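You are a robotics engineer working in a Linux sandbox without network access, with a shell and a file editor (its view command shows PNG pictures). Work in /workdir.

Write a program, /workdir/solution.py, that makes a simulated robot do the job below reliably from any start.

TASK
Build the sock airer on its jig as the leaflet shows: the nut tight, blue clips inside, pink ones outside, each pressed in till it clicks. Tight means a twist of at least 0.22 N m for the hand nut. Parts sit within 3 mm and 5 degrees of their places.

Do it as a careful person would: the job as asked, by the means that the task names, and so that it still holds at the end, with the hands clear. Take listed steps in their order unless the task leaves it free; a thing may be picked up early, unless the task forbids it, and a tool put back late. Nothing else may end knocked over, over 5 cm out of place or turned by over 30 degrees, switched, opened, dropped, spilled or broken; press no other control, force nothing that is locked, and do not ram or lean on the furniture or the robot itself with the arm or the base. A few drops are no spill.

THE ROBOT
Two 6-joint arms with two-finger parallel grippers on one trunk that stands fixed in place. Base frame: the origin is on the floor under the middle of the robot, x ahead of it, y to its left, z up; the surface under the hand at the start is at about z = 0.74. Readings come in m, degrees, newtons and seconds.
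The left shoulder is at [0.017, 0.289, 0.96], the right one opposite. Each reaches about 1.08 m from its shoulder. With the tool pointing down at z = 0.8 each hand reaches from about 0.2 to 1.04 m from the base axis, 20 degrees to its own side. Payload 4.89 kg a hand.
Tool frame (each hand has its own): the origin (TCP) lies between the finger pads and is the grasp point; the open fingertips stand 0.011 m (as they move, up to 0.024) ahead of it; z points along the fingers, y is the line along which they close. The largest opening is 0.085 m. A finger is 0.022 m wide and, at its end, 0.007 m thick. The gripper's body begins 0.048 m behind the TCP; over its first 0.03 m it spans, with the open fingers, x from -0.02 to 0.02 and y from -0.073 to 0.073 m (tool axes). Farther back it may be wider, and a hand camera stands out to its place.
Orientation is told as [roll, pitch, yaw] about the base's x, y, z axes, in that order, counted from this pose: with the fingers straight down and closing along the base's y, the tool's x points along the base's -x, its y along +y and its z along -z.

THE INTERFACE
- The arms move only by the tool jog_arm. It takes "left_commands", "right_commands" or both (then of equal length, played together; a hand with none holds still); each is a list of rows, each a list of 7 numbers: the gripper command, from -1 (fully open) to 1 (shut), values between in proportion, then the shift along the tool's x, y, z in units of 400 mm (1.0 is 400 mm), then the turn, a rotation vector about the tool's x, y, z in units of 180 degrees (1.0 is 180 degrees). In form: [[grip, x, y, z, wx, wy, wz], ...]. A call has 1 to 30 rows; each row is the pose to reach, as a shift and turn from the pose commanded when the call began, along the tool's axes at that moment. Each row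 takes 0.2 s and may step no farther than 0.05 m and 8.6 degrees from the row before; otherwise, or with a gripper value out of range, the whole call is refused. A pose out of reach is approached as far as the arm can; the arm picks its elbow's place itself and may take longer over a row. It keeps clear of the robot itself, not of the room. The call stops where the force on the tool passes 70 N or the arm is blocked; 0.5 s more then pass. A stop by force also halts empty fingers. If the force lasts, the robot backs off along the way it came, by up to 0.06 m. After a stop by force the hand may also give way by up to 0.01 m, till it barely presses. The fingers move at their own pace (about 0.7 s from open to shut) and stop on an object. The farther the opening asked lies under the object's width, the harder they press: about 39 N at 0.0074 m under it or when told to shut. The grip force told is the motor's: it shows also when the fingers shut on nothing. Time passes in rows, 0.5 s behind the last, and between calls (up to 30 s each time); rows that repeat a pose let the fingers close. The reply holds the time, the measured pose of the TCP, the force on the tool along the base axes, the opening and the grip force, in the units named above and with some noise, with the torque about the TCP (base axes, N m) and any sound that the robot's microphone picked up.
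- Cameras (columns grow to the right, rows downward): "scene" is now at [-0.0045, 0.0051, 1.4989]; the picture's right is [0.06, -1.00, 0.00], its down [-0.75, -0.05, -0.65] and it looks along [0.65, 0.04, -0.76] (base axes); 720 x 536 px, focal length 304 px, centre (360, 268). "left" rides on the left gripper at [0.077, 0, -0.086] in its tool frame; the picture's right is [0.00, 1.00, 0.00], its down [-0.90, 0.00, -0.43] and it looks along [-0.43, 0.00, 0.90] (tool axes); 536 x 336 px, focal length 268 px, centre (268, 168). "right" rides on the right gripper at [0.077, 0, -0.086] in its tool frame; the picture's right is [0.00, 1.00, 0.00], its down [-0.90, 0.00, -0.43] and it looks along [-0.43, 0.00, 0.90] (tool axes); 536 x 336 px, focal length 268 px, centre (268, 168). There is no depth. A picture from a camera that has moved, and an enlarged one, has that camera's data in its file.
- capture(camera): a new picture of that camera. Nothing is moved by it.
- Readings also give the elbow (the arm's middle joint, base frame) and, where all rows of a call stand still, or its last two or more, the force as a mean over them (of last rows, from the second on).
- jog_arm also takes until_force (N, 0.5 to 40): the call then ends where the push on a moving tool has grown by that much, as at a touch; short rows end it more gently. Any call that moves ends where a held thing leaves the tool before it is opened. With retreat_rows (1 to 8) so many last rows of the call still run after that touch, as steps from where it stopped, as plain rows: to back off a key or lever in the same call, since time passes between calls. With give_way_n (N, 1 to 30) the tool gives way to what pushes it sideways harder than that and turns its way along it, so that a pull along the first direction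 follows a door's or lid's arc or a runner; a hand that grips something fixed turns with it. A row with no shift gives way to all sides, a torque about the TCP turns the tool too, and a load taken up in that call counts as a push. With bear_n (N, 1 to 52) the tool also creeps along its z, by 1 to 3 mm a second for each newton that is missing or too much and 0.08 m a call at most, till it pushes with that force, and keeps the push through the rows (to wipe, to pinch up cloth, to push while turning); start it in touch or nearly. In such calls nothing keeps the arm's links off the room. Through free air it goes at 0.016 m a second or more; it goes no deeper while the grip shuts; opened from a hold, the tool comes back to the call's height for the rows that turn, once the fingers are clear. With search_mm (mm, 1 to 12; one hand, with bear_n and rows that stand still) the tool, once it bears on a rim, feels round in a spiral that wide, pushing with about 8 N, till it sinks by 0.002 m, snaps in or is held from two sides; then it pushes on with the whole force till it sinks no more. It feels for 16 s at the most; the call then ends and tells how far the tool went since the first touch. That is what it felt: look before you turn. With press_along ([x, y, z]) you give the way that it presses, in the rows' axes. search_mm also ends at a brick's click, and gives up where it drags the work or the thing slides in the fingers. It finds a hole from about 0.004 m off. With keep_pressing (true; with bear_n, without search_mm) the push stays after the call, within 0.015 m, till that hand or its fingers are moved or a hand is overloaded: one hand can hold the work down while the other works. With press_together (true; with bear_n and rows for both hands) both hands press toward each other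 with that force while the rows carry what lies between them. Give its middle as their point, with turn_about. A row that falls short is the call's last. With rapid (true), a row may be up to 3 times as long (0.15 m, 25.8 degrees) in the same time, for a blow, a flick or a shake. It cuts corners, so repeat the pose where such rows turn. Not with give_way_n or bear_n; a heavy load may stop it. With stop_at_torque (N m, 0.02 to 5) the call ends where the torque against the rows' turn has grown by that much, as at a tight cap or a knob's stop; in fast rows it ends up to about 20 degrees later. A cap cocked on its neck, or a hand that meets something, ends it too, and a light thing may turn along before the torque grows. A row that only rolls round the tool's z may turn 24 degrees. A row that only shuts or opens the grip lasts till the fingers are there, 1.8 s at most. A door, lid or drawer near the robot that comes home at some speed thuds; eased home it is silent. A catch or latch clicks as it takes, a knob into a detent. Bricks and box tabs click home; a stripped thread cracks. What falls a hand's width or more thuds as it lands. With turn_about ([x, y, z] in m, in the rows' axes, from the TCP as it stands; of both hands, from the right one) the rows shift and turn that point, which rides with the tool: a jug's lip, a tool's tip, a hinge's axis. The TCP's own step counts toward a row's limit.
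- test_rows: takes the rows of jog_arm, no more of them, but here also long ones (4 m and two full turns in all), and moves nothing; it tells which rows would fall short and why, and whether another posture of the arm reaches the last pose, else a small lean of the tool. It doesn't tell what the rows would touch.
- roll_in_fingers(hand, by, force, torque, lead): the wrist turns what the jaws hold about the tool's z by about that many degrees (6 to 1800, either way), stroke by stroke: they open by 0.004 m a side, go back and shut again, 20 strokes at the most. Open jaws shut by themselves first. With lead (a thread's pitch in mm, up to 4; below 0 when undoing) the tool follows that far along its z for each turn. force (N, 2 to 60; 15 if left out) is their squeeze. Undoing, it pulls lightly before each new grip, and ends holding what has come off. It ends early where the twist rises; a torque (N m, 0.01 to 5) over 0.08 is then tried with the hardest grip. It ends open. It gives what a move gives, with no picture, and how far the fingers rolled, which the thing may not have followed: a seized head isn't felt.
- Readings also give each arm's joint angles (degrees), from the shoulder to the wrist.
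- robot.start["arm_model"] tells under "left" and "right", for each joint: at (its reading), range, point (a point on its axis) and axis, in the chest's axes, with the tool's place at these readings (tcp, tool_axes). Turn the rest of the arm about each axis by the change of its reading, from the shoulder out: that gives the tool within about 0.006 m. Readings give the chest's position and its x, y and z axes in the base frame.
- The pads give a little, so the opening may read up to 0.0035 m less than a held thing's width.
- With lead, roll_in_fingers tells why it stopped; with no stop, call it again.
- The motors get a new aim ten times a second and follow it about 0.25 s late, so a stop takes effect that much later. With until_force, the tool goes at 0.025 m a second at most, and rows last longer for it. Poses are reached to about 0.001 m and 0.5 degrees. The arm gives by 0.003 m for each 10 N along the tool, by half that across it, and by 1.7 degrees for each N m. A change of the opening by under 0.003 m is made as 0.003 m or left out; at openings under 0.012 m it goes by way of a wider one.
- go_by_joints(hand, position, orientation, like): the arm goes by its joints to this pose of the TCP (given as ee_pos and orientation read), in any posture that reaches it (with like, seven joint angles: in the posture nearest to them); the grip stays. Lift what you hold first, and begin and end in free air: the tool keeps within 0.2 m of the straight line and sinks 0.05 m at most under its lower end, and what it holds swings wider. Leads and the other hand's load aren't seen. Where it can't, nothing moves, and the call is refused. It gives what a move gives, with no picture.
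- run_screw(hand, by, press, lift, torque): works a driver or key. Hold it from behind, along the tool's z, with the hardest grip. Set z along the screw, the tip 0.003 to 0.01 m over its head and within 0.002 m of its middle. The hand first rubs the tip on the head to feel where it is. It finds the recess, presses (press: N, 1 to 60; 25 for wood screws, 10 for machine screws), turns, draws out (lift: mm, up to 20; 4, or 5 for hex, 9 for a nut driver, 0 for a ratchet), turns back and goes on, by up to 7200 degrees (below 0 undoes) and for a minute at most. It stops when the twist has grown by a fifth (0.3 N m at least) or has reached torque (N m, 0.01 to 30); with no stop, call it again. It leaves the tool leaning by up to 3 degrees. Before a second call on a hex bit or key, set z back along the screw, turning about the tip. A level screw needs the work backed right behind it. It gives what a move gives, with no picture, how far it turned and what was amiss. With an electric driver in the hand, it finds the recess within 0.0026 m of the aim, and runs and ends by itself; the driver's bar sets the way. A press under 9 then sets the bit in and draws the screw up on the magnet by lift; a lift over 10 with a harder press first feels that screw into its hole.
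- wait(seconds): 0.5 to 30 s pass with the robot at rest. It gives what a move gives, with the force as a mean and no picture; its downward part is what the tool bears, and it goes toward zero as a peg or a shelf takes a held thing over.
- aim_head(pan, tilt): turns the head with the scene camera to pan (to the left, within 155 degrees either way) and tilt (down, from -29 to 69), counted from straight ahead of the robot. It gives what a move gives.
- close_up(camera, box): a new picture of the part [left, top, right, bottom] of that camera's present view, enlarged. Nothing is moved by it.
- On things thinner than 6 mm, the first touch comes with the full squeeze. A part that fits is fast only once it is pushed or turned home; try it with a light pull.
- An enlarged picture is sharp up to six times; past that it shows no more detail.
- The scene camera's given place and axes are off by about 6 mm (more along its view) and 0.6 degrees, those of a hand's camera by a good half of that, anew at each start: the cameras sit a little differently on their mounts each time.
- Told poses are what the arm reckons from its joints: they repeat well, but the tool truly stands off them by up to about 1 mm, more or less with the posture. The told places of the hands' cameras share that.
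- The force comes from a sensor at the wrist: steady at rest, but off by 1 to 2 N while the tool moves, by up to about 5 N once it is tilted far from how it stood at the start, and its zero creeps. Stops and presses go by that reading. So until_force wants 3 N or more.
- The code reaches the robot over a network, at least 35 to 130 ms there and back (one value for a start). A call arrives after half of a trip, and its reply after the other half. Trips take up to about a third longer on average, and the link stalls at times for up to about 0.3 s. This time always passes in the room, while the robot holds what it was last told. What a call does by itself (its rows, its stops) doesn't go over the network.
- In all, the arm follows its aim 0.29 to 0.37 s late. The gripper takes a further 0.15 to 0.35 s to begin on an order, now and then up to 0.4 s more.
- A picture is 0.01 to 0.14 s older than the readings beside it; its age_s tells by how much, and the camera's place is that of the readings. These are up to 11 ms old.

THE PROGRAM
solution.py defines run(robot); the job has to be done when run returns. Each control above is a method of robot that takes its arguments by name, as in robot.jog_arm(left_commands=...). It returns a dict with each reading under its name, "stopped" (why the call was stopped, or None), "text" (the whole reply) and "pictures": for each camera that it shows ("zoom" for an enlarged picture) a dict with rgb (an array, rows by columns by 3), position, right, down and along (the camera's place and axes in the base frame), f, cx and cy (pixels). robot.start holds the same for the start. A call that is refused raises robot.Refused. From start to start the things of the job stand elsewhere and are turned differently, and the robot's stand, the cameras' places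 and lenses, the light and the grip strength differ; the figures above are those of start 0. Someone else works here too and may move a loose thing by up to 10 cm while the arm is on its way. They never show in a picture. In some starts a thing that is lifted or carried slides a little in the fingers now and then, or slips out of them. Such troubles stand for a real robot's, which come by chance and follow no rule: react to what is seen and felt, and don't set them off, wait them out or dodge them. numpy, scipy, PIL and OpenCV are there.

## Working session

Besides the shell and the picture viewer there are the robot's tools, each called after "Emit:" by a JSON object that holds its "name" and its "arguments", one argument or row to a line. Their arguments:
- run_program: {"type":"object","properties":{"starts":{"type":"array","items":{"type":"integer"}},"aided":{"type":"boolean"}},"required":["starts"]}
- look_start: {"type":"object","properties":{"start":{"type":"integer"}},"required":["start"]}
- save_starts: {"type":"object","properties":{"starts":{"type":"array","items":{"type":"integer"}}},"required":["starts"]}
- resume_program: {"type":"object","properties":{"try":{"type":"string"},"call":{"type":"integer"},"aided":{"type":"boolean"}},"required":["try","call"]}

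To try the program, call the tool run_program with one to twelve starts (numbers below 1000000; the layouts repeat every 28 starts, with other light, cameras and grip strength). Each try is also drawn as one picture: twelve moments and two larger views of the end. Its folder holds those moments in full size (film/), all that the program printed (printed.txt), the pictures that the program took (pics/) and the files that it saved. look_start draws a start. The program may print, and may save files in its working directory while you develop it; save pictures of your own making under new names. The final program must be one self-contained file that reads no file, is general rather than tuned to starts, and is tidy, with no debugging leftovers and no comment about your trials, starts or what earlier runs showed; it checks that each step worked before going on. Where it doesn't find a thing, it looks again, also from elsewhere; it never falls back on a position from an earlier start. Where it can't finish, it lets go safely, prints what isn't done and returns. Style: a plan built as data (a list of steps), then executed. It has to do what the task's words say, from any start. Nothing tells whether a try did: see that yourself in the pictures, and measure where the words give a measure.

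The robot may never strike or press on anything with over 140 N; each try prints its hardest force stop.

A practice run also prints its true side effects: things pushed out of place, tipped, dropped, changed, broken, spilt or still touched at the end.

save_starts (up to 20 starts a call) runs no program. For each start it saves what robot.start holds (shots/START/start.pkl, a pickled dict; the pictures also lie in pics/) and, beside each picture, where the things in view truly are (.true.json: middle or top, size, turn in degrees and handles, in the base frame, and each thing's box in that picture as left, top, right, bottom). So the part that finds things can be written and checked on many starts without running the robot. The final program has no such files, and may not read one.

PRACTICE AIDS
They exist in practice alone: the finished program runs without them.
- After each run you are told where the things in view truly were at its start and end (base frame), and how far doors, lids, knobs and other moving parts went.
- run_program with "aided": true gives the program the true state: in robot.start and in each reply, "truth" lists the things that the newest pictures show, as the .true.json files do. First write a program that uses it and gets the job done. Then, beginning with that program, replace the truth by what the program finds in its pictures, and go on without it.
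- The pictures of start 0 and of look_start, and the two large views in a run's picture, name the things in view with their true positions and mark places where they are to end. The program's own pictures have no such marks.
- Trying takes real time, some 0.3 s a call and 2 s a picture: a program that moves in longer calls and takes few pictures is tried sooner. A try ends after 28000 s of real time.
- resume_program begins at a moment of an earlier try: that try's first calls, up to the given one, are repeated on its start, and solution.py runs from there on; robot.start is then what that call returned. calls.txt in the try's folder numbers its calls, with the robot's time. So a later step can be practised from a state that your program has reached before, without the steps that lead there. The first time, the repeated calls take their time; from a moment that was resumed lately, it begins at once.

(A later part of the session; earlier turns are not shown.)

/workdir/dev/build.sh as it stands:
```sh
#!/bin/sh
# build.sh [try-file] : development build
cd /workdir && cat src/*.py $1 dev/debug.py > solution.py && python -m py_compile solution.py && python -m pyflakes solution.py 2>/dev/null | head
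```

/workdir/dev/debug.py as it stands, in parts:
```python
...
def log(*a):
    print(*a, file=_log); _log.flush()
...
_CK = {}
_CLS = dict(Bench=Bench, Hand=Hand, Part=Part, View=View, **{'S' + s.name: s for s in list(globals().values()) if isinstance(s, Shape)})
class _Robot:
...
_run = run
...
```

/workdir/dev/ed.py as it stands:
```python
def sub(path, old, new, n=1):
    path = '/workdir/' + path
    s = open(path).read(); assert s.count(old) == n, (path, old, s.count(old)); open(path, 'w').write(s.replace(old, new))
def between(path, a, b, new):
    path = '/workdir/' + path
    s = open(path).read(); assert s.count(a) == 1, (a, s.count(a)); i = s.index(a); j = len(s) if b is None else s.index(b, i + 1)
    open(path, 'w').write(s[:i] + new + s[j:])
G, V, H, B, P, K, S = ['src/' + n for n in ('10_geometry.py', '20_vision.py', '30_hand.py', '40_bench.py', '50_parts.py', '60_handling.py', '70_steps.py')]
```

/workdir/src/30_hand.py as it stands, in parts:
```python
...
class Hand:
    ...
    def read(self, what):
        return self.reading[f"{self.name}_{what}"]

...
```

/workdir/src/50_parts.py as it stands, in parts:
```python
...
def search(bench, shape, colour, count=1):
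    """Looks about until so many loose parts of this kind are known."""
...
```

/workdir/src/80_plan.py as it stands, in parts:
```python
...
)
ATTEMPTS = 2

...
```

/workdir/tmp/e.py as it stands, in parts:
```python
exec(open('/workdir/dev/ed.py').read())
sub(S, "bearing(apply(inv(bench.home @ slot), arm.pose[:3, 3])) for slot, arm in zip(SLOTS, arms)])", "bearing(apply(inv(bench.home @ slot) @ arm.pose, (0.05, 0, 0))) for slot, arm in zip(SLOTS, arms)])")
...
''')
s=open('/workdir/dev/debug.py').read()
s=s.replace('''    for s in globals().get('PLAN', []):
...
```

Emit:
{"name": "run_program", "arguments": {
  "starts": [0,1,2,3,4,5,6,7],
  "aided": true
}}

```text
start 0: the program crashed; ended at 153 s after 78 calls; force stops 0; side effects: none; picture: runs/020_start0/film.png
truly, at the start (base frame, m): airer arm middle [0.532, 0.097, 0.747], turned 12.0 degrees; airer arm middle [0.534, 0.321, 0.747], turned 52.0 degrees; airer arm middle [0.792, 0.173, 0.747], turned 30.0 degrees; airer arm middle [0.595, 0.425, 0.747], turned 19.0 degrees; airer arm middle [0.734, 0.381, 0.747], turned -66.0 degrees; airer arm middle [0.865, 0.343, 0.747], turned -91.0 degrees; sock clip middle [0.754, -0.408, 0.778], turned -11.0 degrees; sock clip middle [0.703, -0.398, 0.778], turned -11.0 degrees; sock clip middle [0.66, -0.343, 0.778], turned -11.0 degrees; sock clip middle [0.762, -0.363, 0.778], turned -11.0 degrees; sock clip middle [0.678, -0.253, 0.778], turned -11.0 degrees; sock clip middle [0.669, -0.298, 0.778], turned -11.0 degrees; sock clip middle [0.729, -0.263, 0.778], turned -11.0 degrees; sock clip middle [0.711, -0.353, 0.778], turned -11.0 degrees; sock clip middle [0.771, -0.318, 0.778], turned -11.0 degrees; sock clip middle [0.72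, -0.308, 0.778], turned -11.0 degrees
truly, at the end (base frame, m): airer arm middle [0.532, 0.097, 0.747], turned 12.0 degrees; airer arm middle [0.794, -0.091, 0.825], turned -30.0 degrees; airer arm middle [0.595, 0.425, 0.747], turned 19.0 degrees; sock clip middle [0.754, -0.408, 0.778], turned -11.0 degrees; sock clip middle [0.703, -0.398, 0.778], turned -11.0 degrees; sock clip middle [0.66, -0.343, 0.778], turned -11.0 degrees; sock clip middle [0.762, -0.363, 0.778], turned -11.0 degrees; sock clip middle [0.678, -0.253, 0.778], turned -11.0 degrees; sock clip middle [0.669, -0.298, 0.778], turned -11.0 degrees; sock clip middle [0.729, -0.263, 0.778], turned -11.0 degrees; sock clip middle [0.711, -0.353, 0.778], turned -11.0 degrees; sock clip middle [0.771, -0.318, 0.778], turned -11.0 degrees; sock clip middle [0.72, -0.308, 0.778], turned -11.0 degrees; sock clip middle [0.652, -0.388, 0.778], turned -11.0 degrees; sock clip middle [0.78, -0.273, 0.778], turned -11.0 degrees; hand nut middle [0.939, 0.0, 0.752], turned -117.0 degrees
Traceback (most recent call last):
  File "solution.py", line 1472, in run
    _run(robot)
    ~~~~^^^^^^^
  File "solution.py", line 1350, in run
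    action(bench, *arguments)
    ~~~~~~^^^^^^^^^^^^^^^^^^^
  File "solution.py", line 1464, in g
    checkpoint(b, name); return action(b, *a)
    ~~~~~~~~~~^^^^^^^^^
  File "solution.py", line 1451, in checkpoint
    f = io.BytesIO(); P(f, protocol=2).dump(bench)
                      ~~~~~~~~~~~~~~~~~~~~~^^^^^^^
_pickle.PicklingError: Can't pickle <class '<run_path>.Grasp'>: import of module '<run_path>' failed

start 1: the program crashed; ended at 153 s after 73 calls; force stops 0; side effects: none; picture: runs/020_start1/film.png
truly, at the start (base frame, m): airer arm middle [0.713, 0.253, 0.747], turned -177.0 degrees; airer arm middle [0.62, 0.573, 0.747], turned 51.0 degrees; airer arm middle [0.655, 0.446, 0.747], turned 171.0 degrees; airer arm middle [0.741, 0.387, 0.747], turned -4.0 degrees; airer arm middle [0.519, 0.311, 0.747], turned 78.0 degrees; airer arm middle [0.775, 0.496, 0.747], turned -74.0 degrees; sock clip middle [0.838, -0.237, 0.778], turned 19.0 degrees; sock clip middle [0.789, -0.254, 0.778], turned 19.0 degrees; sock clip middle [0.725, -0.228, 0.778], turned 19.0 degrees; sock clip middle [0.823, -0.194, 0.778], turned 19.0 degrees; sock clip middle [0.695, -0.141, 0.778], turned 19.0 degrees; sock clip middle [0.71, -0.185, 0.778], turned 19.0 degrees; sock clip middle [0.744, -0.124, 0.778], turned 19.0 degrees; sock clip middle [0.774, -0.211, 0.778], turned 19.0 degrees; sock clip middle [0.808, -0.15, 0.778], turned 19.0 degrees; sock clip middle [0.759, -0.168, 0.778], turned 19.0 degrees
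truly, at the end (base frame, m): airer arm middle [0.71, 0.248, 0.747], turned 173.0 degrees; airer arm middle [0.62, 0.573, 0.747], turned 51.0 degrees; airer arm middle [0.655, 0.446, 0.747], turned 171.0 degrees; airer arm middle [0.77, 0.378, 0.747], turned 16.0 degrees; airer arm middle [0.519, 0.311, 0.747], turned 78.0 degrees; airer arm middle [0.775, 0.496, 0.747], turned -74.0 degrees; sock clip middle [0.838, -0.237, 0.778], turned 19.0 degrees; sock clip middle [0.789, -0.254, 0.778], turned 19.0 degrees; sock clip middle [0.725, -0.228, 0.778], turned 19.0 degrees; sock clip middle [0.823, -0.194, 0.778], turned 19.0 degrees; sock clip middle [0.695, -0.141, 0.778], turned 19.0 degrees; sock clip middle [0.71, -0.185, 0.778], turned 19.0 degrees; sock clip middle [0.744, -0.124, 0.778], turned 19.0 degrees; sock clip middle [0.774, -0.211, 0.778], turned 19.0 degrees; sock clip middle [0.808, -0.15, 0.778], turned 19.0 degrees; sock clip middle [0.759, -0.168, 0.778], turned 19.0 degrees
fit arm 1: the left hand did not get where it was sent: stopped in row 12 (left hand): the held thing left the tool; the commanded pose is now the measured one
Traceback (most recent call last):
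  File "solution.py", line 1472, in run
    _run(robot)
    ~~~~^^^^^^^
  File "solution.py", line 1350, in run
    action(bench, *arguments)
    ~~~~~~^^^^^^^^^^^^^^^^^^^
  File "solution.py", line 1464, in g
    checkpoint(b, name); return action(b, *a)
    ~~~~~~~~~~^^^^^^^^^
  File "solution.py", line 1451, in checkpoint
    f = io.BytesIO(); P(f, protocol=2).dump(bench)
                      ~~~~~~~~~~~~~~~~~~~~~^^^^^^^
_pickle.PicklingError: Can't pickle <class '<run_path>.Grasp'>: import of module '<run_path>' failed

start 2: the program crashed; ended at 146 s after 73 calls; force stops 0; side effects: none; picture: runs/020_start2/film.png
truly, at the start (base frame, m): airer arm middle [0.782, 0.242, 0.747], turned -33.0 degrees; airer arm middle [0.818, 0.489, 0.747], turned 16.0 degrees; airer arm middle [0.644, 0.389, 0.747], turned -83.0 degrees; airer arm middle [0.785, 0.346, 0.747], turned -25.0 degrees; airer arm middle [0.762, 0.438, 0.747], turned 2.0 degrees; airer arm middle [0.578, 0.133, 0.747], turned -119.0 degrees; sock clip middle [0.956, -0.239, 0.778], turned 17.0 degrees; sock clip middle [0.906, -0.254, 0.778], turned 17.0 degrees; sock clip middle [0.843, -0.225, 0.778], turned 17.0 degrees; sock clip middle [0.943, -0.195, 0.778], turned 17.0 degrees; sock clip middle [0.817, -0.137, 0.778], turned 17.0 degrees; sock clip middle [0.83, -0.181, 0.778], turned 17.0 degrees; sock clip middle [0.866, -0.122, 0.778], turned 17.0 degrees; sock clip middle [0.893, -0.21, 0.778], turned 17.0 degrees; sock clip middle [0.93, -0.151, 0.778], turned 17.0 degrees; sock clip middle [0.88, -0.166, 0.778], turned 17.0 degrees
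truly, at the end (base frame, m): airer arm middle [0.782, 0.242, 0.747], turned -33.0 degrees; airer arm middle [0.845, 0.09, 0.825], turned 30.0 degrees; airer arm middle [0.578, 0.133, 0.747], turned -119.0 degrees; sock clip middle [0.956, -0.239, 0.778], turned 17.0 degrees; sock clip middle [0.906, -0.254, 0.778], turned 17.0 degrees; sock clip middle [0.843, -0.225, 0.778], turned 17.0 degrees; sock clip middle [0.943, -0.195, 0.778], turned 17.0 degrees; sock clip middle [0.817, -0.137, 0.778], turned 17.0 degrees; sock clip middle [0.83, -0.181, 0.778], turned 17.0 degrees; sock clip middle [0.866, -0.122, 0.778], turned 17.0 degrees; sock clip middle [0.893, -0.21, 0.778], turned 17.0 degrees; sock clip middle [0.93, -0.151, 0.778], turned 17.0 degrees; sock clip middle [0.88, -0.166, 0.778], turned 17.0 degrees; sock clip middle [0.857, -0.269, 0.778], turned 17.0 degrees; sock clip middle [0.916, -0.107, 0.778], turned 17.0 degrees; hand nut middle [1.013, 0.051, 0.752], turned 109.0 degrees
Traceback (most recent call last):
  File "solution.py", line 1472, in run
    _run(robot)
    ~~~~^^^^^^^
  File "solution.py", line 1350, in run
    action(bench, *arguments)
    ~~~~~~^^^^^^^^^^^^^^^^^^^
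  File "solution.py", line 1464, in g
    checkpoint(b, name); return action(b, *a)
    ~~~~~~~~~~^^^^^^^^^
  File "solution.py", line 1451, in checkpoint
    f = io.BytesIO(); P(f, protocol=2).dump(bench)
                      ~~~~~~~~~~~~~~~~~~~~~^^^^^^^
_pickle.PicklingError: Can't pickle <class '<run_path>.Grasp'>: import of module '<run_path>' failed

start 3: the program crashed; ended at 134 s after 69 calls; force stops 0; side effects: none; picture: runs/020_start3/film.png
truly, at the start (base frame, m): airer arm middle [0.696, 0.263, 0.747], turned 21.0 degrees; airer arm middle [0.597, 0.408, 0.747], turned -10.0 degrees; airer arm middle [0.475, 0.151, 0.747], turned -14.0 degrees; airer arm middle [0.638, 0.553, 0.747], turned -165.0 degrees; airer arm middle [0.754, 0.425, 0.747], turned 52.0 degrees; airer arm middle [0.57, 0.478, 0.747], turned -172.0 degrees; sock clip middle [0.828, -0.273, 0.778], turned -34.0 degrees; sock clip middle [0.785, -0.244, 0.778], turned -34.0 degrees; sock clip middle [0.768, -0.176, 0.778], turned -34.0 degrees; sock clip middle [0.854, -0.235, 0.778], turned -34.0 degrees; sock clip middle [0.82, -0.1, 0.778], turned -34.0 degrees; sock clip middle [0.794, -0.138, 0.778], turned -34.0 degrees; sock clip middle [0.863, -0.13, 0.778], turned -34.0 degrees; sock clip middle [0.811, -0.206, 0.778], turned -34.0 degrees; sock clip middle [0.88, -0.197, 0.778], turned -34.0 degrees; sock clip middle [0.837, -0.168, 0.778], turned -34.0 degrees
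truly, at the end (base frame, m): airer arm middle [0.745, 0.09, 0.825], turned 30.0 degrees; airer arm middle [0.597, 0.408, 0.747], turned -10.0 degrees; airer arm middle [0.475, 0.151, 0.747], turned -14.0 degrees; airer arm middle [0.754, 0.425, 0.747], turned 52.0 degrees; sock clip middle [0.828, -0.273, 0.778], turned -34.0 degrees; sock clip middle [0.785, -0.244, 0.778], turned -34.0 degrees; sock clip middle [0.768, -0.176, 0.778], turned -34.0 degrees; sock clip middle [0.854, -0.235, 0.778], turned -34.0 degrees; sock clip middle [0.82, -0.1, 0.778], turned -34.0 degrees; sock clip middle [0.794, -0.138, 0.778], turned -34.0 degrees; sock clip middle [0.863, -0.13, 0.778], turned -34.0 degrees; sock clip middle [0.811, -0.206, 0.778], turned -34.0 degrees; sock clip middle [0.88, -0.197, 0.778], turned -34.0 degrees; sock clip middle [0.837, -0.168, 0.778], turned -34.0 degrees; sock clip middle [0.742, -0.214, 0.778], turned -34.0 degrees; sock clip middle [0.905, -0.159, 0.778], turned -34.0 degrees
Traceback (most recent call last):
  File "solution.py", line 1472, in run
    _run(robot)
    ~~~~^^^^^^^
  File "solution.py", line 1350, in run
    action(bench, *arguments)
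    ~~~~~~^^^^^^^^^^^^^^^^^^^
  File "solution.py", line 1464, in g
    checkpoint(b, name); return action(b, *a)
    ~~~~~~~~~~^^^^^^^^^
  File "solution.py", line 1451, in checkpoint
    f = io.BytesIO(); P(f, protocol=2).dump(bench)
                      ~~~~~~~~~~~~~~~~~~~~~^^^^^^^
_pickle.PicklingError: Can't pickle <class '<run_path>.Grasp'>: import of module '<run_path>' failed

start 4: the program crashed; ended at 158 s after 81 calls; force stops 0; side effects: none; picture: runs/020_start4/film.png
truly, at the start (base frame, m): airer arm middle [0.537, 0.1, 0.747], turned 4.0 degrees; airer arm middle [0.677, 0.156, 0.747], turned 13.0 degrees; airer arm middle [0.596, 0.277, 0.747], turned -1.0 degrees; airer arm middle [0.71, 0.227, 0.747], turned 13.0 degrees; airer arm middle [0.45, 0.029, 0.747], turned -23.0 degrees; airer arm middle [0.712, 0.368, 0.747], turned -51.0 degrees; sock clip middle [0.788, -0.36, 0.778], turned 34.0 degrees; sock clip middle [0.745, -0.39, 0.778], turned 34.0 degrees; sock clip middle [0.677, -0.381, 0.778], turned 34.0 degrees; sock clip middle [0.762, -0.322, 0.778], turned 34.0 degrees; sock clip middle [0.625, -0.305, 0.778], turned 34.0 degrees; sock clip middle [0.651, -0.343, 0.778], turned 34.0 degrees; sock clip middle [0.668, -0.276, 0.778], turned 34.0 degrees; sock clip middle [0.72, -0.352, 0.778], turned 34.0 degrees; sock clip middle [0.736, -0.284, 0.778], turned 34.0 degrees; sock clip middle [0.694, -0.314, 0.778], turned 34.0 degrees
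truly, at the end (base frame, m): airer arm middle [0.695, -0.14, 0.825], turned -30.0 degrees; airer arm middle [0.45, 0.029, 0.747], turned -23.0 degrees; sock clip middle [0.788, -0.36, 0.778], turned 34.0 degrees; sock clip middle [0.745, -0.39, 0.778], turned 34.0 degrees; sock clip middle [0.677, -0.381, 0.778], turned 34.0 degrees; sock clip middle [0.762, -0.322, 0.778], turned 34.0 degrees; sock clip middle [0.625, -0.305, 0.778], turned 34.0 degrees; sock clip middle [0.651, -0.343, 0.778], turned 34.0 degrees; sock clip middle [0.668, -0.276, 0.778], turned 34.0 degrees; sock clip middle [0.72, -0.352, 0.778], turned 34.0 degrees; sock clip middle [0.736, -0.284, 0.778], turned 34.0 degrees; sock clip middle [0.694, -0.314, 0.778], turned 34.0 degrees; sock clip middle [0.703, -0.419, 0.778], turned 34.0 degrees; sock clip middle [0.71, -0.246, 0.778], turned 34.0 degrees; hand nut middle [0.762, 0.028, 0.752], turned -81.0 degrees; airer hub middle [0.625, -0.1, 0.793], turned -90.0 degrees
Traceback (most recent call last):
  File "solution.py", line 1472, in run
    _run(robot)
    ~~~~^^^^^^^
  File "solution.py", line 1350, in run
    action(bench, *arguments)
    ~~~~~~^^^^^^^^^^^^^^^^^^^
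  File "solution.py", line 1464, in g
    checkpoint(b, name); return action(b, *a)
    ~~~~~~~~~~^^^^^^^^^
  File "solution.py", line 1451, in checkpoint
    f = io.BytesIO(); P(f, protocol=2).dump(bench)
                      ~~~~~~~~~~~~~~~~~~~~~^^^^^^^
_pickle.PicklingError: Can't pickle <class '<run_path>.Grasp'>: import of module '<run_path>' failed

start 5: the program crashed; ended at 155 s after 75 calls; force stops 0; side effects: none; picture: runs/020_start5/film.png
truly, at the start (base frame, m): airer arm middle [0.829, 0.167, 0.747], turned -4.0 degrees; airer arm middle [0.847, 0.313, 0.747], turned -80.0 degrees; airer arm middle [0.779, 0.274, 0.747], turned -87.0 degrees; airer arm middle [0.587, 0.338, 0.747], turned 18.0 degrees; airer arm middle [0.651, 0.202, 0.747], turned -144.0 degrees; airer arm middle [0.688, 0.443, 0.747], turned -67.0 degrees; sock clip middle [0.694, -0.308, 0.778], turned -37.0 degrees; sock clip middle [0.653, -0.277, 0.778], turned -37.0 degrees; sock clip middle [0.638, -0.209, 0.778], turned -37.0 degrees; sock clip middle [0.722, -0.271, 0.778], turned -37.0 degrees; sock clip middle [0.693, -0.135, 0.778], turned -37.0 degrees; sock clip middle [0.666, -0.172, 0.778], turned -37.0 degrees; sock clip middle [0.735, -0.166, 0.778], turned -37.0 degrees; sock clip middle [0.68, -0.24, 0.778], turned -37.0 degrees; sock clip middle [0.749, -0.234, 0.778], turned -37.0 degrees; sock clip middle [0.708, -0.203, 0.778], turned -37.0 degrees
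truly, at the end (base frame, m): airer arm middle [0.829, 0.167, 0.747], turned -4.0 degrees; airer arm middle [0.846, -0.04, 0.825], turned -29.0 degrees; airer arm middle [0.688, 0.443, 0.747], turned -67.0 degrees; sock clip middle [0.694, -0.308, 0.778], turned -37.0 degrees; sock clip middle [0.653, -0.277, 0.778], turned -37.0 degrees; sock clip middle [0.638, -0.209, 0.778], turned -37.0 degrees; sock clip middle [0.722, -0.271, 0.778], turned -37.0 degrees; sock clip middle [0.693, -0.135, 0.778], turned -37.0 degrees; sock clip middle [0.666, -0.172, 0.778], turned -37.0 degrees; sock clip middle [0.735, -0.166, 0.778], turned -37.0 degrees; sock clip middle [0.68, -0.24, 0.778], turned -37.0 degrees; sock clip middle [0.749, -0.234, 0.778], turned -37.0 degrees; sock clip middle [0.708, -0.203, 0.778], turned -37.0 degrees; sock clip middle [0.611, -0.246, 0.778], turned -37.0 degrees; sock clip middle [0.777, -0.197, 0.778], turned -37.0 degrees; hand nut middle [1.011, -0.045, 0.752], turned -23.0 degrees
Traceback (most recent call last):
  File "solution.py", line 1472, in run
    _run(robot)
    ~~~~^^^^^^^
  File "solution.py", line 1350, in run
    action(bench, *arguments)
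    ~~~~~~^^^^^^^^^^^^^^^^^^^
  File "solution.py", line 1464, in g
    checkpoint(b, name); return action(b, *a)
    ~~~~~~~~~~^^^^^^^^^
  File "solution.py", line 1451, in checkpoint
    f = io.BytesIO(); P(f, protocol=2).dump(bench)
                      ~~~~~~~~~~~~~~~~~~~~~^^^^^^^
_pickle.PicklingError: Can't pickle <class '<run_path>.Grasp'>: import of module '<run_path>' failed

start 6: the program crashed; ended at 146 s after 74 calls; force stops 0; side effects: none; picture: runs/020_start6/film.png
truly, at the start (base frame, m): airer arm middle [0.555, 0.156, 0.747], turned -141.0 degrees; airer arm middle [0.739, 0.062, 0.747], turned 100.0 degrees; airer arm middle [0.664, 0.122, 0.747], turned 94.0 degrees; airer arm middle [0.596, 0.237, 0.747], turned 3.0 degrees; airer arm middle [0.616, 0.347, 0.747], turned -96.0 degrees; airer arm middle [0.548, 0.424, 0.747], turned 70.0 degrees; sock clip middle [0.731, -0.453, 0.778], turned -10.0 degrees; sock clip middle [0.679, -0.444, 0.778], turned -10.0 degrees; sock clip middle [0.636, -0.39, 0.778], turned -10.0 degrees; sock clip middle [0.739, -0.408, 0.778], turned -10.0 degrees; sock clip middle [0.652, -0.299, 0.778], turned -10.0 degrees; sock clip middle [0.644, -0.344, 0.778], turned -10.0 degrees; sock clip middle [0.704, -0.308, 0.778], turned -10.0 degrees; sock clip middle [0.687, -0.399, 0.778], turned -10.0 degrees; sock clip middle [0.747, -0.362, 0.778], turned -10.0 degrees; sock clip middle [0.695, -0.353, 0.778], turned -10.0 degrees
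truly, at the end (base frame, m): airer arm middle [0.695, -0.141, 0.825], turned -30.0 degrees; airer arm middle [0.664, 0.122, 0.747], turned 94.0 degrees; airer arm middle [0.548, 0.424, 0.747], turned 70.0 degrees; sock clip middle [0.731, -0.453, 0.778], turned -10.0 degrees; sock clip middle [0.679, -0.444, 0.778], turned -10.0 degrees; sock clip middle [0.636, -0.39, 0.778], turned -10.0 degrees; sock clip middle [0.739, -0.408, 0.778], turned -10.0 degrees; sock clip middle [0.652, -0.299, 0.778], turned -10.0 degrees; sock clip middle [0.644, -0.344, 0.778], turned -10.0 degrees; sock clip middle [0.704, -0.308, 0.778], turned -10.0 degrees; sock clip middle [0.687, -0.399, 0.778], turned -10.0 degrees; sock clip middle [0.747, -0.362, 0.778], turned -10.0 degrees; sock clip middle [0.695, -0.353, 0.778], turned -10.0 degrees; sock clip middle [0.628, -0.435, 0.778], turned -10.0 degrees; sock clip middle [0.755, -0.317, 0.778], turned -10.0 degrees; hand nut middle [0.811, -0.119, 0.752], turned 15.0 degrees
Traceback (most recent call last):
  File "solution.py", line 1472, in run
    _run(robot)
    ~~~~^^^^^^^
  File "solution.py", line 1350, in run
    action(bench, *arguments)
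    ~~~~~~^^^^^^^^^^^^^^^^^^^
  File "solution.py", line 1464, in g
    checkpoint(b, name); return action(b, *a)
    ~~~~~~~~~~^^^^^^^^^
  File "solution.py", line 1451, in checkpoint
    f = io.BytesIO(); P(f, protocol=2).dump(bench)
                      ~~~~~~~~~~~~~~~~~~~~~^^^^^^^
_pickle.PicklingError: Can't pickle <class '<run_path>.Grasp'>: import of module '<run_path>' failed

start 7: the program crashed; ended at 149 s after 72 calls; force stops 0; side effects: none; picture: runs/020_start7/film.png
truly, at the start (base frame, m): airer arm middle [0.688, 0.349, 0.747], turned -12.0 degrees; airer arm middle [0.877, 0.137, 0.747], turned 40.0 degrees; airer arm middle [0.764, 0.231, 0.747], turned 8.0 degrees; airer arm middle [0.91, 0.28, 0.747], turned 28.0 degrees; airer arm middle [0.675, 0.086, 0.747], turned 57.0 degrees; airer arm middle [0.789, 0.419, 0.747], turned 78.0 degrees; sock clip middle [0.807, -0.415, 0.778], turned -13.0 degrees; sock clip middle [0.756, -0.404, 0.778], turned -13.0 degrees; sock clip middle [0.716, -0.347, 0.778], turned -13.0 degrees; sock clip middle [0.817, -0.37, 0.778], turned -13.0 degrees; sock clip middle [0.736, -0.258, 0.778], turned -13.0 degrees; sock clip middle [0.726, -0.303, 0.778], turned -13.0 degrees; sock clip middle [0.787, -0.269, 0.778], turned -13.0 degrees; sock clip middle [0.766, -0.359, 0.778], turned -13.0 degrees; sock clip middle [0.827, -0.326, 0.778], turned -13.0 degrees; sock clip middle [0.777, -0.314, 0.778], turned -13.0 degrees
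truly, at the end (base frame, m): airer arm middle [0.688, 0.349, 0.747], turned -12.0 degrees; airer arm middle [0.877, 0.137, 0.747], turned 40.0 degrees; airer arm middle [0.764, 0.231, 0.747], turned 8.0 degrees; airer arm middle [0.91, 0.278, 0.747], turned 27.0 degrees; airer arm middle [0.675, 0.086, 0.747], turned 57.0 degrees; airer arm middle [0.789, 0.419, 0.747], turned 78.0 degrees; sock clip middle [0.807, -0.415, 0.778], turned -13.0 degrees; sock clip middle [0.756, -0.404, 0.778], turned -13.0 degrees; sock clip middle [0.716, -0.347, 0.778], turned -13.0 degrees; sock clip middle [0.817, -0.37, 0.778], turned -13.0 degrees; sock clip middle [0.736, -0.258, 0.778], turned -13.0 degrees; sock clip middle [0.726, -0.303, 0.778], turned -13.0 degrees; sock clip middle [0.787, -0.269, 0.778], turned -13.0 degrees; sock clip middle [0.766, -0.359, 0.778], turned -13.0 degrees; sock clip middle [0.827, -0.326, 0.778], turned -13.0 degrees; sock clip middle [0.777, -0.314, 0.778], turned -13.0 degrees
fit arm 1: the left hand did not get where it was sent: stopped in row 4 (left hand): the held thing left the tool; the commanded pose is now the measured one
Traceback (most recent call last):
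  File "solution.py", line 1472, in run
    _run(robot)
    ~~~~^^^^^^^
  File "solution.py", line 1350, in run
    action(bench, *arguments)
    ~~~~~~^^^^^^^^^^^^^^^^^^^
  File "solution.py", line 1464, in g
    checkpoint(b, name); return action(b, *a)
    ~~~~~~~~~~^^^^^^^^^
  File "solution.py", line 1451, in checkpoint
    f = io.BytesIO(); P(f, protocol=2).dump(bench)
                      ~~~~~~~~~~~~~~~~~~~~~^^^^^^^
_pickle.PicklingError: Can't pickle <class '<run_path>.Grasp'>: import of module '<run_path>' failed
```

```bash
cd /workdir && python - <<'EOF'
exec(open('/workdir/dev/ed.py').read())
sub('dev/debug.py', "_CLS = dict(Bench=Bench,", "_CLS = dict(Grasp=Grasp, Bench=Bench,")
sub('dev/debug.py', "        _run(robot)\n    finally:", "        _run(robot)\n    except Exception as e:\n        import traceback; log(traceback.format_exc()); print('CRASH', repr(e))\n    finally:")
EOF
for s in 1 7; do echo == $s; sed -n '/fit arm 1/,$p' runs/020_start$s/log.txt | cut -c1-250; done; for s in 0 2 3 4 5 6; do echo == $s; grep -E "PICK|MEASURE|ENGAGE|TROUBLE|REAL" runs/020_start$s/log.txt | cut -c1-200; done
```

```text
== 1
CHECKPOINT 61 fit arm 1
CHOOSE_ROUTE -> cost 3 left green arm at [741.0 386.8 751.2 | -0.00 0.00 -3.86] tool [733.0 387.3 765.7 | -0.00 0.00 -3.86] hold [-8.0 0.0 14.5 | 0.00 0.00 0.00] rolls -13 -10 spare 0.247 0.075
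    t134.1 l 2  [0.6277, 0.5667, 0.9803] [0.4, 0.1, -24.8] F [0.1, -0.5, 0.0] w 0.0276 0.1 
    t136.8 l 9  [0.7323, 0.3863, 0.7903] [-0.2, 0.0, -3.8] F [-0.2, 0.4, 0.5] w 0.0276 0.2 
  fit 58 arm green [740.6 387.1 751.2 | -0.00 -0.00 -3.58] seen 0.90 of 178 f 393
  fit 59 arm green [740.6 387.1 751.2 | -0.00 -0.00 -3.58] seen 0.90 of 178 f 393
  fit 60 arm green [735.2 387.4 751.2 | 0.00 0.00 176.44] seen 0.70 of 178 f 393
    settle x2 [0.7322, 0.3872, 0.7896] [0.3, 0.0, -3.8] key err [-0.42 -0.26 -0.1 ] ang 0.37
    t141.6 l 8 {'until_force': 5} [0.7324, 0.3883, 0.7652] [0.3, 0.0, -3.8] F [0.6, 0.2, 0.5] w 0.0276 0.2 
    t143.2 l 2  [0.7324, 0.3875, 0.7651] [0.3, 0.0, -3.8] F [0.6, 0.3, 0.2] w 0.0161 31.4 
    t144.6 l 3 {'until_force': 15} [0.7321, 0.3873, 0.7791] [0.3, 0.0, -3.8] F [0.3, -0.2, -0.7] w 0.0161 31.1 
PICK -> [-8.3 0.0 14.0 | 0.00 0.00 0.00] key [46.73  0.   25.99]
    t148.0 l 23  [0.7569, 0.221, 0.9188] [0.4, 0.3, -16.7] F [0.1, 0.2, 0.3] w 0.0 24.8 stopped in row 12 (left hand): the held thing left the tool; the commanded pose is now the measured one
TROUBLE the left hand did not get where it was sent: stopped in row 12 (left hand): the held thing left the tool; the commanded pose is now the measured one
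    t151.9 l 10 {'until_force': 15} [0.7566, 0.2212, 0.9587] [0.3, 0.2, -16.7] F [0.1, 0.4, -0.3] w 0.0 25.6 
REAL 89 s, cpu 10 s
== 7
CHECKPOINT 59 fit arm 1
CHOOSE_ROUTE -> cost 27 left green arm at [909.1 279.5 751.6 | -0.00 -0.00 27.65] tool [897.0 273.1 768.3 | -0.00 -18.00 27.65] hold [-7.9 0.0 20.1 | 0.00 18.00 0.00] rolls 30 -7 spare 0.125 0.019
    t129.9 l 2  [0.8845, 0.1434, 0.9712] [-0.1, -0.2, -109.2] F [0.0, 0.7, 0.2] w 0.0281 0.2 
    t134.4 l 19  [0.8973, 0.2735, 0.7926] [-0.2, -18.2, 27.5] F [-0.1, 0.4, 0.2] w 0.0281 0.0 
  fit 48 arm green [908.9 280.0 751.6 | -0.00 0.00 27.58] seen 1.00 of 178 f 452
  fit 49 arm green [908.9 280.0 751.6 | -0.00 0.00 27.58] seen 1.00 of 178 f 452
  fit 50 arm green [904.2 277.5 751.6 | 0.00 -0.00 -152.41] seen 0.71 of 178 f 452
    settle x3 [0.8973, 0.2733, 0.7924] [0.6, -17.8, 27.8] key err [ 0.33 -0.12  0.08] ang 0.73
    t139.7 l 8 {'until_force': 5} [0.8973, 0.2734, 0.7684] [0.6, -17.8, 27.8] F [0.3, 0.3, 0.9] w 0.0281 0.1 
    t141.2 l 2  [0.8973, 0.2734, 0.7685] [0.6, -17.8, 27.8] F [0.1, 0.1, 0.4] w 0.0159 44.2 
    t142.5 l 3 {'until_force': 15} [0.8972, 0.2733, 0.782] [0.6, -17.8, 27.8] F [-0.5, 0.0, -0.5] w 0.0159 43.4 
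PICK -> [-7.6 0.0 20.1 | 0.00 18.00 0.00] key [48.44  0.   14.5 ]
    t144.0 l 22  [0.8968, 0.2734, 0.8797] [0.6, -17.8, 27.8] F [0.2, 0.2, -0.2] w 0.0 35.5 stopped in row 4 (left hand): the held thing left the tool; the commanded pose is now the measured one
TROUBLE the left hand did not get where it was sent: stopped in row 4 (left hand): the held thing left the tool; the commanded pose is now the measured one
    t147.8 l 10 {'until_force': 15} [0.8968, 0.2732, 0.92] [0.6, -17.8, 27.8] F [0.4, 0.5, 0.6] w 0.0 35.8 
REAL 86 s, cpu 10 s
== 0
PICK -> [-7.8 0.0 15.3 | 0.00 0.00 0.00] key [47.2   0.   27.29]
MEASURE_HOLD -> [-8.0 0.2 15.3 | -0.00 -0.06 -0.17] key [46.97 -0.   27.34]
MEASURE_HOLD -> [-8.0 0.2 15.2 | -0.00 -0.00 -0.14] key [46.96  0.04 27.23]
ENGAGE -> [-0.7 -0.3 0.1 | 0.20 0.10 -0.18]
REAL 93 s, cpu 11 s
== 2
PICK -> [-8.3 0.0 15.0 | 0.00 0.00 0.00] key [46.74  0.   26.96]
MEASURE_HOLD -> [-8.0 -0.2 15.7 | -0.01 1.14 -0.12] key [47.26 -0.34 26.56]
MEASURE_HOLD -> [-8.1 -0.2 15.9 | -0.01 1.04 -0.10] key [47.13 -0.32 26.87]
ENGAGE -> [-0.1 -0.6 0.1 | 0.51 0.13 -0.44]
REAL 90 s, cpu 10 s
== 3
PICK -> [8.1 0.0 14.9 | 0.00 0.00 0.00] key [63.1   0.   26.91]
MEASURE_HOLD -> [8.4 -0.2 14.7 | 0.01 -0.13 0.44] key [63.41  0.25 26.85]
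MEASURE_HOLD -> [8.4 -0.2 14.7 | 0.01 -0.13 0.45] key [63.37  0.25 26.85]
ENGAGE -> [0.3 0.0 0.5 | -0.01 -0.13 0.21]
REAL 80 s, cpu 9 s
== 4
PICK -> [-7.6 0.0 14.5 | 0.00 0.00 0.00] key [47.44  0.   26.55]
MEASURE_HOLD -> [-7.6 0.1 13.7 | -0.00 -0.71 0.08] key [47.23  0.19 26.41]
MEASURE_HOLD -> [-7.6 0.1 13.5 | -0.00 -0.63 0.10] key [47.3   0.22 26.15]
ENGAGE -> [-0.1 -0.0 1.0 | -0.30 -0.13 0.18]
REAL 97 s, cpu 11 s
== 5
PICK -> [-8.3 0.0 17.0 | 0.00 6.00 0.00] key [47.7   0.   23.16]
MEASURE_HOLD -> [-8.3 -0.0 16.9 | 0.02 5.78 0.24] key [47.68  0.2  23.33]
MEASURE_HOLD -> [-8.2 -0.0 16.8 | 0.02 5.88 0.23] key [47.75  0.19 23.09]
ENGAGE -> [0.5 1.5 -0.1 | -0.10 0.08 0.52]
REAL 96 s, cpu 11 s
== 6
PICK -> [8.1 0.0 14.7 | 0.00 0.00 0.00] key [63.05  0.   26.7 ]
MEASURE_HOLD -> [8.2 0.1 14.4 | 0.01 -0.02 -0.02] key [63.2   0.05 26.39]
MEASURE_HOLD -> [8.2 0.1 14.3 | 0.01 0.07 -0.02] key [63.19  0.07 26.24]
ENGAGE -> [-0.1 0.2 0.5 | 0.19 0.07 -0.07]
REAL 88 s, cpu 10 s
```

```bash
cd /workdir && sed -i 's/^ATTEMPTS = 2/ATTEMPTS = 4/' src/80_plan.py && dev/build.sh && cat > dev/sum.py <<'EOF'
import sys,re,glob
# sum.py run-prefix : short account of each try
for d in sorted(glob.glob('/workdir/runs/%s*'%sys.argv[1]), key=lambda d:int(d.split('start')[-1])):
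    try: L=open(d+'/log.txt').read().split('\n')
    except FileNotFoundError: print(d,'no log'); continue
    step=''; out=[]; picks=0; lines=0; snaps=[]; ff=[]; sv=[]
    def flush():
        if picks>1 or lines>1: out.append('%s: %dp %dl'%(step,picks,lines))
    for l in L:
        if l.startswith('CHECKPOINT'):
            flush(); step=l[11:].replace('fit ','').replace('clip ',''); picks=lines=0
        elif l.startswith('PICK ->'): picks+=1
        elif l.startswith('LINE_UP ->'): lines+=1
        elif l.startswith('TROUBLE'): out.append('%s !! %s'%(step,re.sub(r'the \w+ hand did not get where it was sent: |; the commanded.*','',l[8:])[:90]))
        elif l.startswith('SURVEY'): sv.append(l.split()[2])
        elif l.startswith('Traceback'): out.append('CRASH')
        m=re.search(r"until_force': (\d+).*heard: snap",l)
        if m: snaps.append(m[1])
        elif 'heard' in l: out.append('%s %s'%(step,re.search(r'heard[^|]*',l)[0][:30]))
        m=re.search(r" w 0\.01[0-9]+ ([\d.]+)",l)
        if m: ff.append(float(m[1]))
    print(d.split('/')[-1],'last:',step,'| grip %.0f'%(sorted(ff)[len(ff)//2] if ff else 0),'| snaps',' '.join(snaps),'| survey',' '.join(sv),'|',L[-2])
    for o in out: print('    ',o)
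EOF
```

```text
(no output)
```

Emit:
{"name": "run_program", "arguments": {
  "starts": [1,2,4,7],
  "aided": true
}}

```text
start 1: the program ran to its end; ended at 1048 s after 492 calls; force stops 0; side effects: sa blue2 is still touched; picture: runs/021_start1/film.png
truly, at the start (base frame, m): airer arm middle [0.713, 0.253, 0.747], turned -177.0 degrees; airer arm middle [0.62, 0.573, 0.747], turned 51.0 degrees; airer arm middle [0.655, 0.446, 0.747], turned 171.0 degrees; airer arm middle [0.741, 0.387, 0.747], turned -4.0 degrees; airer arm middle [0.519, 0.311, 0.747], turned 78.0 degrees; airer arm middle [0.775, 0.496, 0.747], turned -74.0 degrees; sock clip middle [0.838, -0.237, 0.778], turned 19.0 degrees; sock clip middle [0.789, -0.254, 0.778], turned 19.0 degrees; sock clip middle [0.725, -0.228, 0.778], turned 19.0 degrees; sock clip middle [0.823, -0.194, 0.778], turned 19.0 degrees; sock clip middle [0.695, -0.141, 0.778], turned 19.0 degrees; sock clip middle [0.71, -0.185, 0.778], turned 19.0 degrees; sock clip middle [0.744, -0.124, 0.778], turned 19.0 degrees; sock clip middle [0.774, -0.211, 0.778], turned 19.0 degrees; sock clip middle [0.808, -0.15, 0.778], turned 19.0 degrees; sock clip middle [0.759, -0.168, 0.778], turned 19.0 degrees
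truly, at the end (base frame, m): airer arm middle [0.728, -0.031, 0.825], turned -87.0 degrees; airer arm middle [0.657, 0.007, 0.825], turned -147.0 degrees; airer arm middle [0.724, 0.13, 0.825], turned 92.0 degrees; airer arm middle [0.797, 0.012, 0.825], turned -27.0 degrees; airer arm middle [0.795, 0.092, 0.825], turned 32.0 degrees; airer arm middle [0.655, 0.09, 0.825], turned 151.0 degrees; sock clip middle [0.838, -0.237, 0.778], turned 19.0 degrees; sock clip middle [0.659, 0.008, 0.915], turned 33.0 degrees; sock clip middle [0.658, 0.088, 0.854], turned -29.0 degrees; sock clip middle [0.724, 0.127, 0.854], turned 92.0 degrees; sock clip middle [0.795, 0.013, 0.854], turned -27.0 degrees; sock clip middle [0.792, 0.091, 0.854], turned 32.0 degrees; sock clip middle [0.744, -0.124, 0.778], turned 19.0 degrees; sock clip middle [0.774, -0.211, 0.778], turned 19.0 degrees; sock clip middle [0.808, -0.15, 0.778], turned 19.0 degrees; sock clip middle [0.759, -0.168, 0.778], turned 19.0 degrees
fit blue clip 5: the blue clip stops 10 mm over its seat
fit blue clip 5: the blue clip stops 4 mm over its seat
fit blue clip 5: the blue clip stops 10 mm over its seat
fit blue clip 5: the blue clip stops 10 mm over its seat
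Not done: fit blue clip 5, fit blue clip 6, fit pink clip 1, fit pink clip 2, fit pink clip 3, fit pink clip 4, fit pink clip 5, fit pink clip 6, square up the airer again

start 2: the program ran to its end; ended at 830 s after 336 calls; force stops 0; side effects: sa pink1 is still touched; picture: runs/021_start2/film.png
truly, at the start (base frame, m): airer arm middle [0.782, 0.242, 0.747], turned -33.0 degrees; airer arm middle [0.818, 0.489, 0.747], turned 16.0 degrees; airer arm middle [0.644, 0.389, 0.747], turned -83.0 degrees; airer arm middle [0.785, 0.346, 0.747], turned -25.0 degrees; airer arm middle [0.762, 0.438, 0.747], turned 2.0 degrees; airer arm middle [0.578, 0.133, 0.747], turned -119.0 degrees; sock clip middle [0.956, -0.239, 0.778], turned 17.0 degrees; sock clip middle [0.906, -0.254, 0.778], turned 17.0 degrees; sock clip middle [0.843, -0.225, 0.778], turned 17.0 degrees; sock clip middle [0.943, -0.195, 0.778], turned 17.0 degrees; sock clip middle [0.817, -0.137, 0.778], turned 17.0 degrees; sock clip middle [0.83, -0.181, 0.778], turned 17.0 degrees; sock clip middle [0.866, -0.122, 0.778], turned 17.0 degrees; sock clip middle [0.893, -0.21, 0.778], turned 17.0 degrees; sock clip middle [0.93, -0.151, 0.778], turned 17.0 degrees; sock clip middle [0.88, -0.166, 0.778], turned 17.0 degrees
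truly, at the end (base frame, m): airer arm middle [0.774, 0.13, 0.825], turned 92.0 degrees; airer arm middle [0.775, -0.031, 0.825], turned -89.0 degrees; airer arm middle [0.705, 0.091, 0.825], turned 150.0 degrees; airer arm middle [0.846, 0.089, 0.825], turned 29.0 degrees; airer arm middle [0.704, 0.009, 0.825], turned -149.0 degrees; airer arm middle [0.845, 0.009, 0.825], turned -30.0 degrees; sock clip middle [0.842, 0.01, 0.854], turned -30.0 degrees; sock clip middle [0.775, -0.028, 0.854], turned 91.0 degrees; sock clip middle [0.843, 0.088, 0.854], turned 29.0 degrees; sock clip middle [0.707, 0.011, 0.854], turned 31.0 degrees; sock clip middle [0.774, 0.127, 0.854], turned 92.0 degrees; sock clip middle [0.708, 0.089, 0.854], turned -30.0 degrees; sock clip middle [0.891, 0.114, 0.917], turned 29.0 degrees; sock clip middle [0.893, -0.21, 0.778], turned 17.0 degrees; sock clip middle [0.93, -0.151, 0.778], turned 17.0 degrees; sock clip middle [0.88, -0.166, 0.778], turned 17.0 degrees
fit arm 3: the left hand did not get where it was sent: stopped in row 12 (left hand): the held thing left the tool; the commanded pose is now the measured one
fit pink clip 1: the green arm is not made out under the pink clip
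fit pink clip 1: the green arm is not made out under the pink clip
fit pink clip 1: the green arm is not made out under the pink clip
fit pink clip 1: the green arm is not made out under the pink clip
Not done: fit pink clip 1, fit pink clip 2, fit pink clip 3, fit pink clip 4, fit pink clip 5, fit pink clip 6, square up the airer again

start 4: the program ran to its end; ended at 225 s after 112 calls; force stops 0; side effects: none; picture: runs/021_start4/film.png
truly, at the start (base frame, m): airer arm middle [0.537, 0.1, 0.747], turned 4.0 degrees; airer arm middle [0.677, 0.156, 0.747], turned 13.0 degrees; airer arm middle [0.596, 0.277, 0.747], turned -1.0 degrees; airer arm middle [0.71, 0.227, 0.747], turned 13.0 degrees; airer arm middle [0.45, 0.029, 0.747], turned -23.0 degrees; airer arm middle [0.712, 0.368, 0.747], turned -51.0 degrees; sock clip middle [0.788, -0.36, 0.778], turned 34.0 degrees; sock clip middle [0.745, -0.39, 0.778], turned 34.0 degrees; sock clip middle [0.677, -0.381, 0.778], turned 34.0 degrees; sock clip middle [0.762, -0.322, 0.778], turned 34.0 degrees; sock clip middle [0.625, -0.305, 0.778], turned 34.0 degrees; sock clip middle [0.651, -0.343, 0.778], turned 34.0 degrees; sock clip middle [0.668, -0.276, 0.778], turned 34.0 degrees; sock clip middle [0.72, -0.352, 0.778], turned 34.0 degrees; sock clip middle [0.736, -0.284, 0.778], turned 34.0 degrees; sock clip middle [0.694, -0.314, 0.778], turned 34.0 degrees
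truly, at the end (base frame, m): airer arm middle [0.695, -0.141, 0.825], turned -30.0 degrees; airer arm middle [0.695, -0.06, 0.825], turned 30.0 degrees; airer arm middle [0.515, 0.311, 0.747], turned -2.0 degrees; airer arm middle [0.71, 0.227, 0.747], turned 13.0 degrees; airer arm middle [0.625, -0.019, 0.825], turned 91.0 degrees; airer arm middle [0.712, 0.368, 0.747], turned -51.0 degrees; sock clip middle [0.788, -0.36, 0.778], turned 34.0 degrees; sock clip middle [0.745, -0.39, 0.778], turned 34.0 degrees; sock clip middle [0.677, -0.381, 0.778], turned 34.0 degrees; sock clip middle [0.762, -0.322, 0.778], turned 34.0 degrees; sock clip middle [0.625, -0.305, 0.778], turned 34.0 degrees; sock clip middle [0.651, -0.343, 0.778], turned 34.0 degrees; sock clip middle [0.668, -0.276, 0.778], turned 34.0 degrees; sock clip middle [0.72, -0.352, 0.778], turned 34.0 degrees; sock clip middle [0.736, -0.284, 0.778], turned 34.0 degrees; sock clip middle [0.694, -0.314, 0.778], turned 34.0 degrees
CRASH ValueError('matmul: Input operand 0 does not have enough dimensions (has 0, gufunc core with signature (n?,k),(k,m?)->(n?,m?) requires 1)')

start 7: the program ran to its end; ended at 137 s after 65 calls; force stops 0; side effects: none; picture: runs/021_start7/film.png
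truly, at the start (base frame, m): airer arm middle [0.688, 0.349, 0.747], turned -12.0 degrees; airer arm middle [0.877, 0.137, 0.747], turned 40.0 degrees; airer arm middle [0.764, 0.231, 0.747], turned 8.0 degrees; airer arm middle [0.91, 0.28, 0.747], turned 28.0 degrees; airer arm middle [0.675, 0.086, 0.747], turned 57.0 degrees; airer arm middle [0.789, 0.419, 0.747], turned 78.0 degrees; sock clip middle [0.807, -0.415, 0.778], turned -13.0 degrees; sock clip middle [0.756, -0.404, 0.778], turned -13.0 degrees; sock clip middle [0.716, -0.347, 0.778], turned -13.0 degrees; sock clip middle [0.817, -0.37, 0.778], turned -13.0 degrees; sock clip middle [0.736, -0.258, 0.778], turned -13.0 degrees; sock clip middle [0.726, -0.303, 0.778], turned -13.0 degrees; sock clip middle [0.787, -0.269, 0.778], turned -13.0 degrees; sock clip middle [0.766, -0.359, 0.778], turned -13.0 degrees; sock clip middle [0.827, -0.326, 0.778], turned -13.0 degrees; sock clip middle [0.777, -0.314, 0.778], turned -13.0 degrees
truly, at the end (base frame, m): airer arm middle [0.688, 0.349, 0.747], turned -12.0 degrees; airer arm middle [0.877, 0.137, 0.747], turned 40.0 degrees; airer arm middle [0.764, 0.231, 0.747], turned 8.0 degrees; airer arm middle [0.922, 0.223, 0.747], turned 27.0 degrees; airer arm middle [0.675, 0.086, 0.747], turned 57.0 degrees; airer arm middle [0.789, 0.419, 0.747], turned 78.0 degrees; sock clip middle [0.807, -0.415, 0.778], turned -13.0 degrees; sock clip middle [0.756, -0.404, 0.778], turned -13.0 degrees; sock clip middle [0.716, -0.347, 0.778], turned -13.0 degrees; sock clip middle [0.817, -0.37, 0.778], turned -13.0 degrees; sock clip middle [0.736, -0.258, 0.778], turned -13.0 degrees; sock clip middle [0.726, -0.303, 0.778], turned -13.0 degrees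; sock clip middle [0.787, -0.269, 0.778], turned -13.0 degrees; sock clip middle [0.766, -0.359, 0.778], turned -13.0 degrees; sock clip middle [0.827, -0.326, 0.778], turned -13.0 degrees; sock clip middle [0.777, -0.314, 0.778], turned -13.0 degrees
CRASH ValueError('matmul: Input operand 0 does not have enough dimensions (has 0, gufunc core with signature (n?,k),(k,m?)->(n?,m?) requires 1)')
```

```bash
cd /workdir && python dev/sum.py 021
```

```text
021_start1 last: 443 blue 5 | grip 31 | snaps 18 32 25 18 | survey 1.94 0.16 | REAL 976 s, cpu 37 s
     165 start the nut: 2p 1l
     285 blue 5 !! the blue clip stops 10 mm over its seat
     285 blue 5: 1p 8l
     341 blue 5 !! the blue clip stops 4 mm over its seat
     341 blue 5: 0p 8l
     394 blue 5 !! the blue clip stops 10 mm over its seat
     394 blue 5: 0p 8l
     443 blue 5 !! the blue clip stops 10 mm over its seat
021_start2 last: 331 pink 1 | grip 38 | snaps 18 25 18 18 18 18 | survey 1.73 0.03 | REAL 660 s, cpu 22 s
     85 arm 3 heard: thud 
     85 arm 3 !! stopped in row 12 (left hand): the held thing left the tool
     169 start the nut: 2p 1l
     307 pink 1 !! the green arm is not made out under the pink clip
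     321 pink 1 !! the green arm is not made out under the pink clip
     326 pink 1 !! the green arm is not made out under the pink clip
     331 pink 1 !! the green arm is not made out under the pink clip
021_start4 last: 104 arm 4 | grip 37 | snaps  | survey  | REAL 140 s, cpu 12 s
     CRASH
021_start7 last: 59 arm 1 | grip 0 | snaps  | survey  | REAL 77 s, cpu 11 s
     CRASH
```

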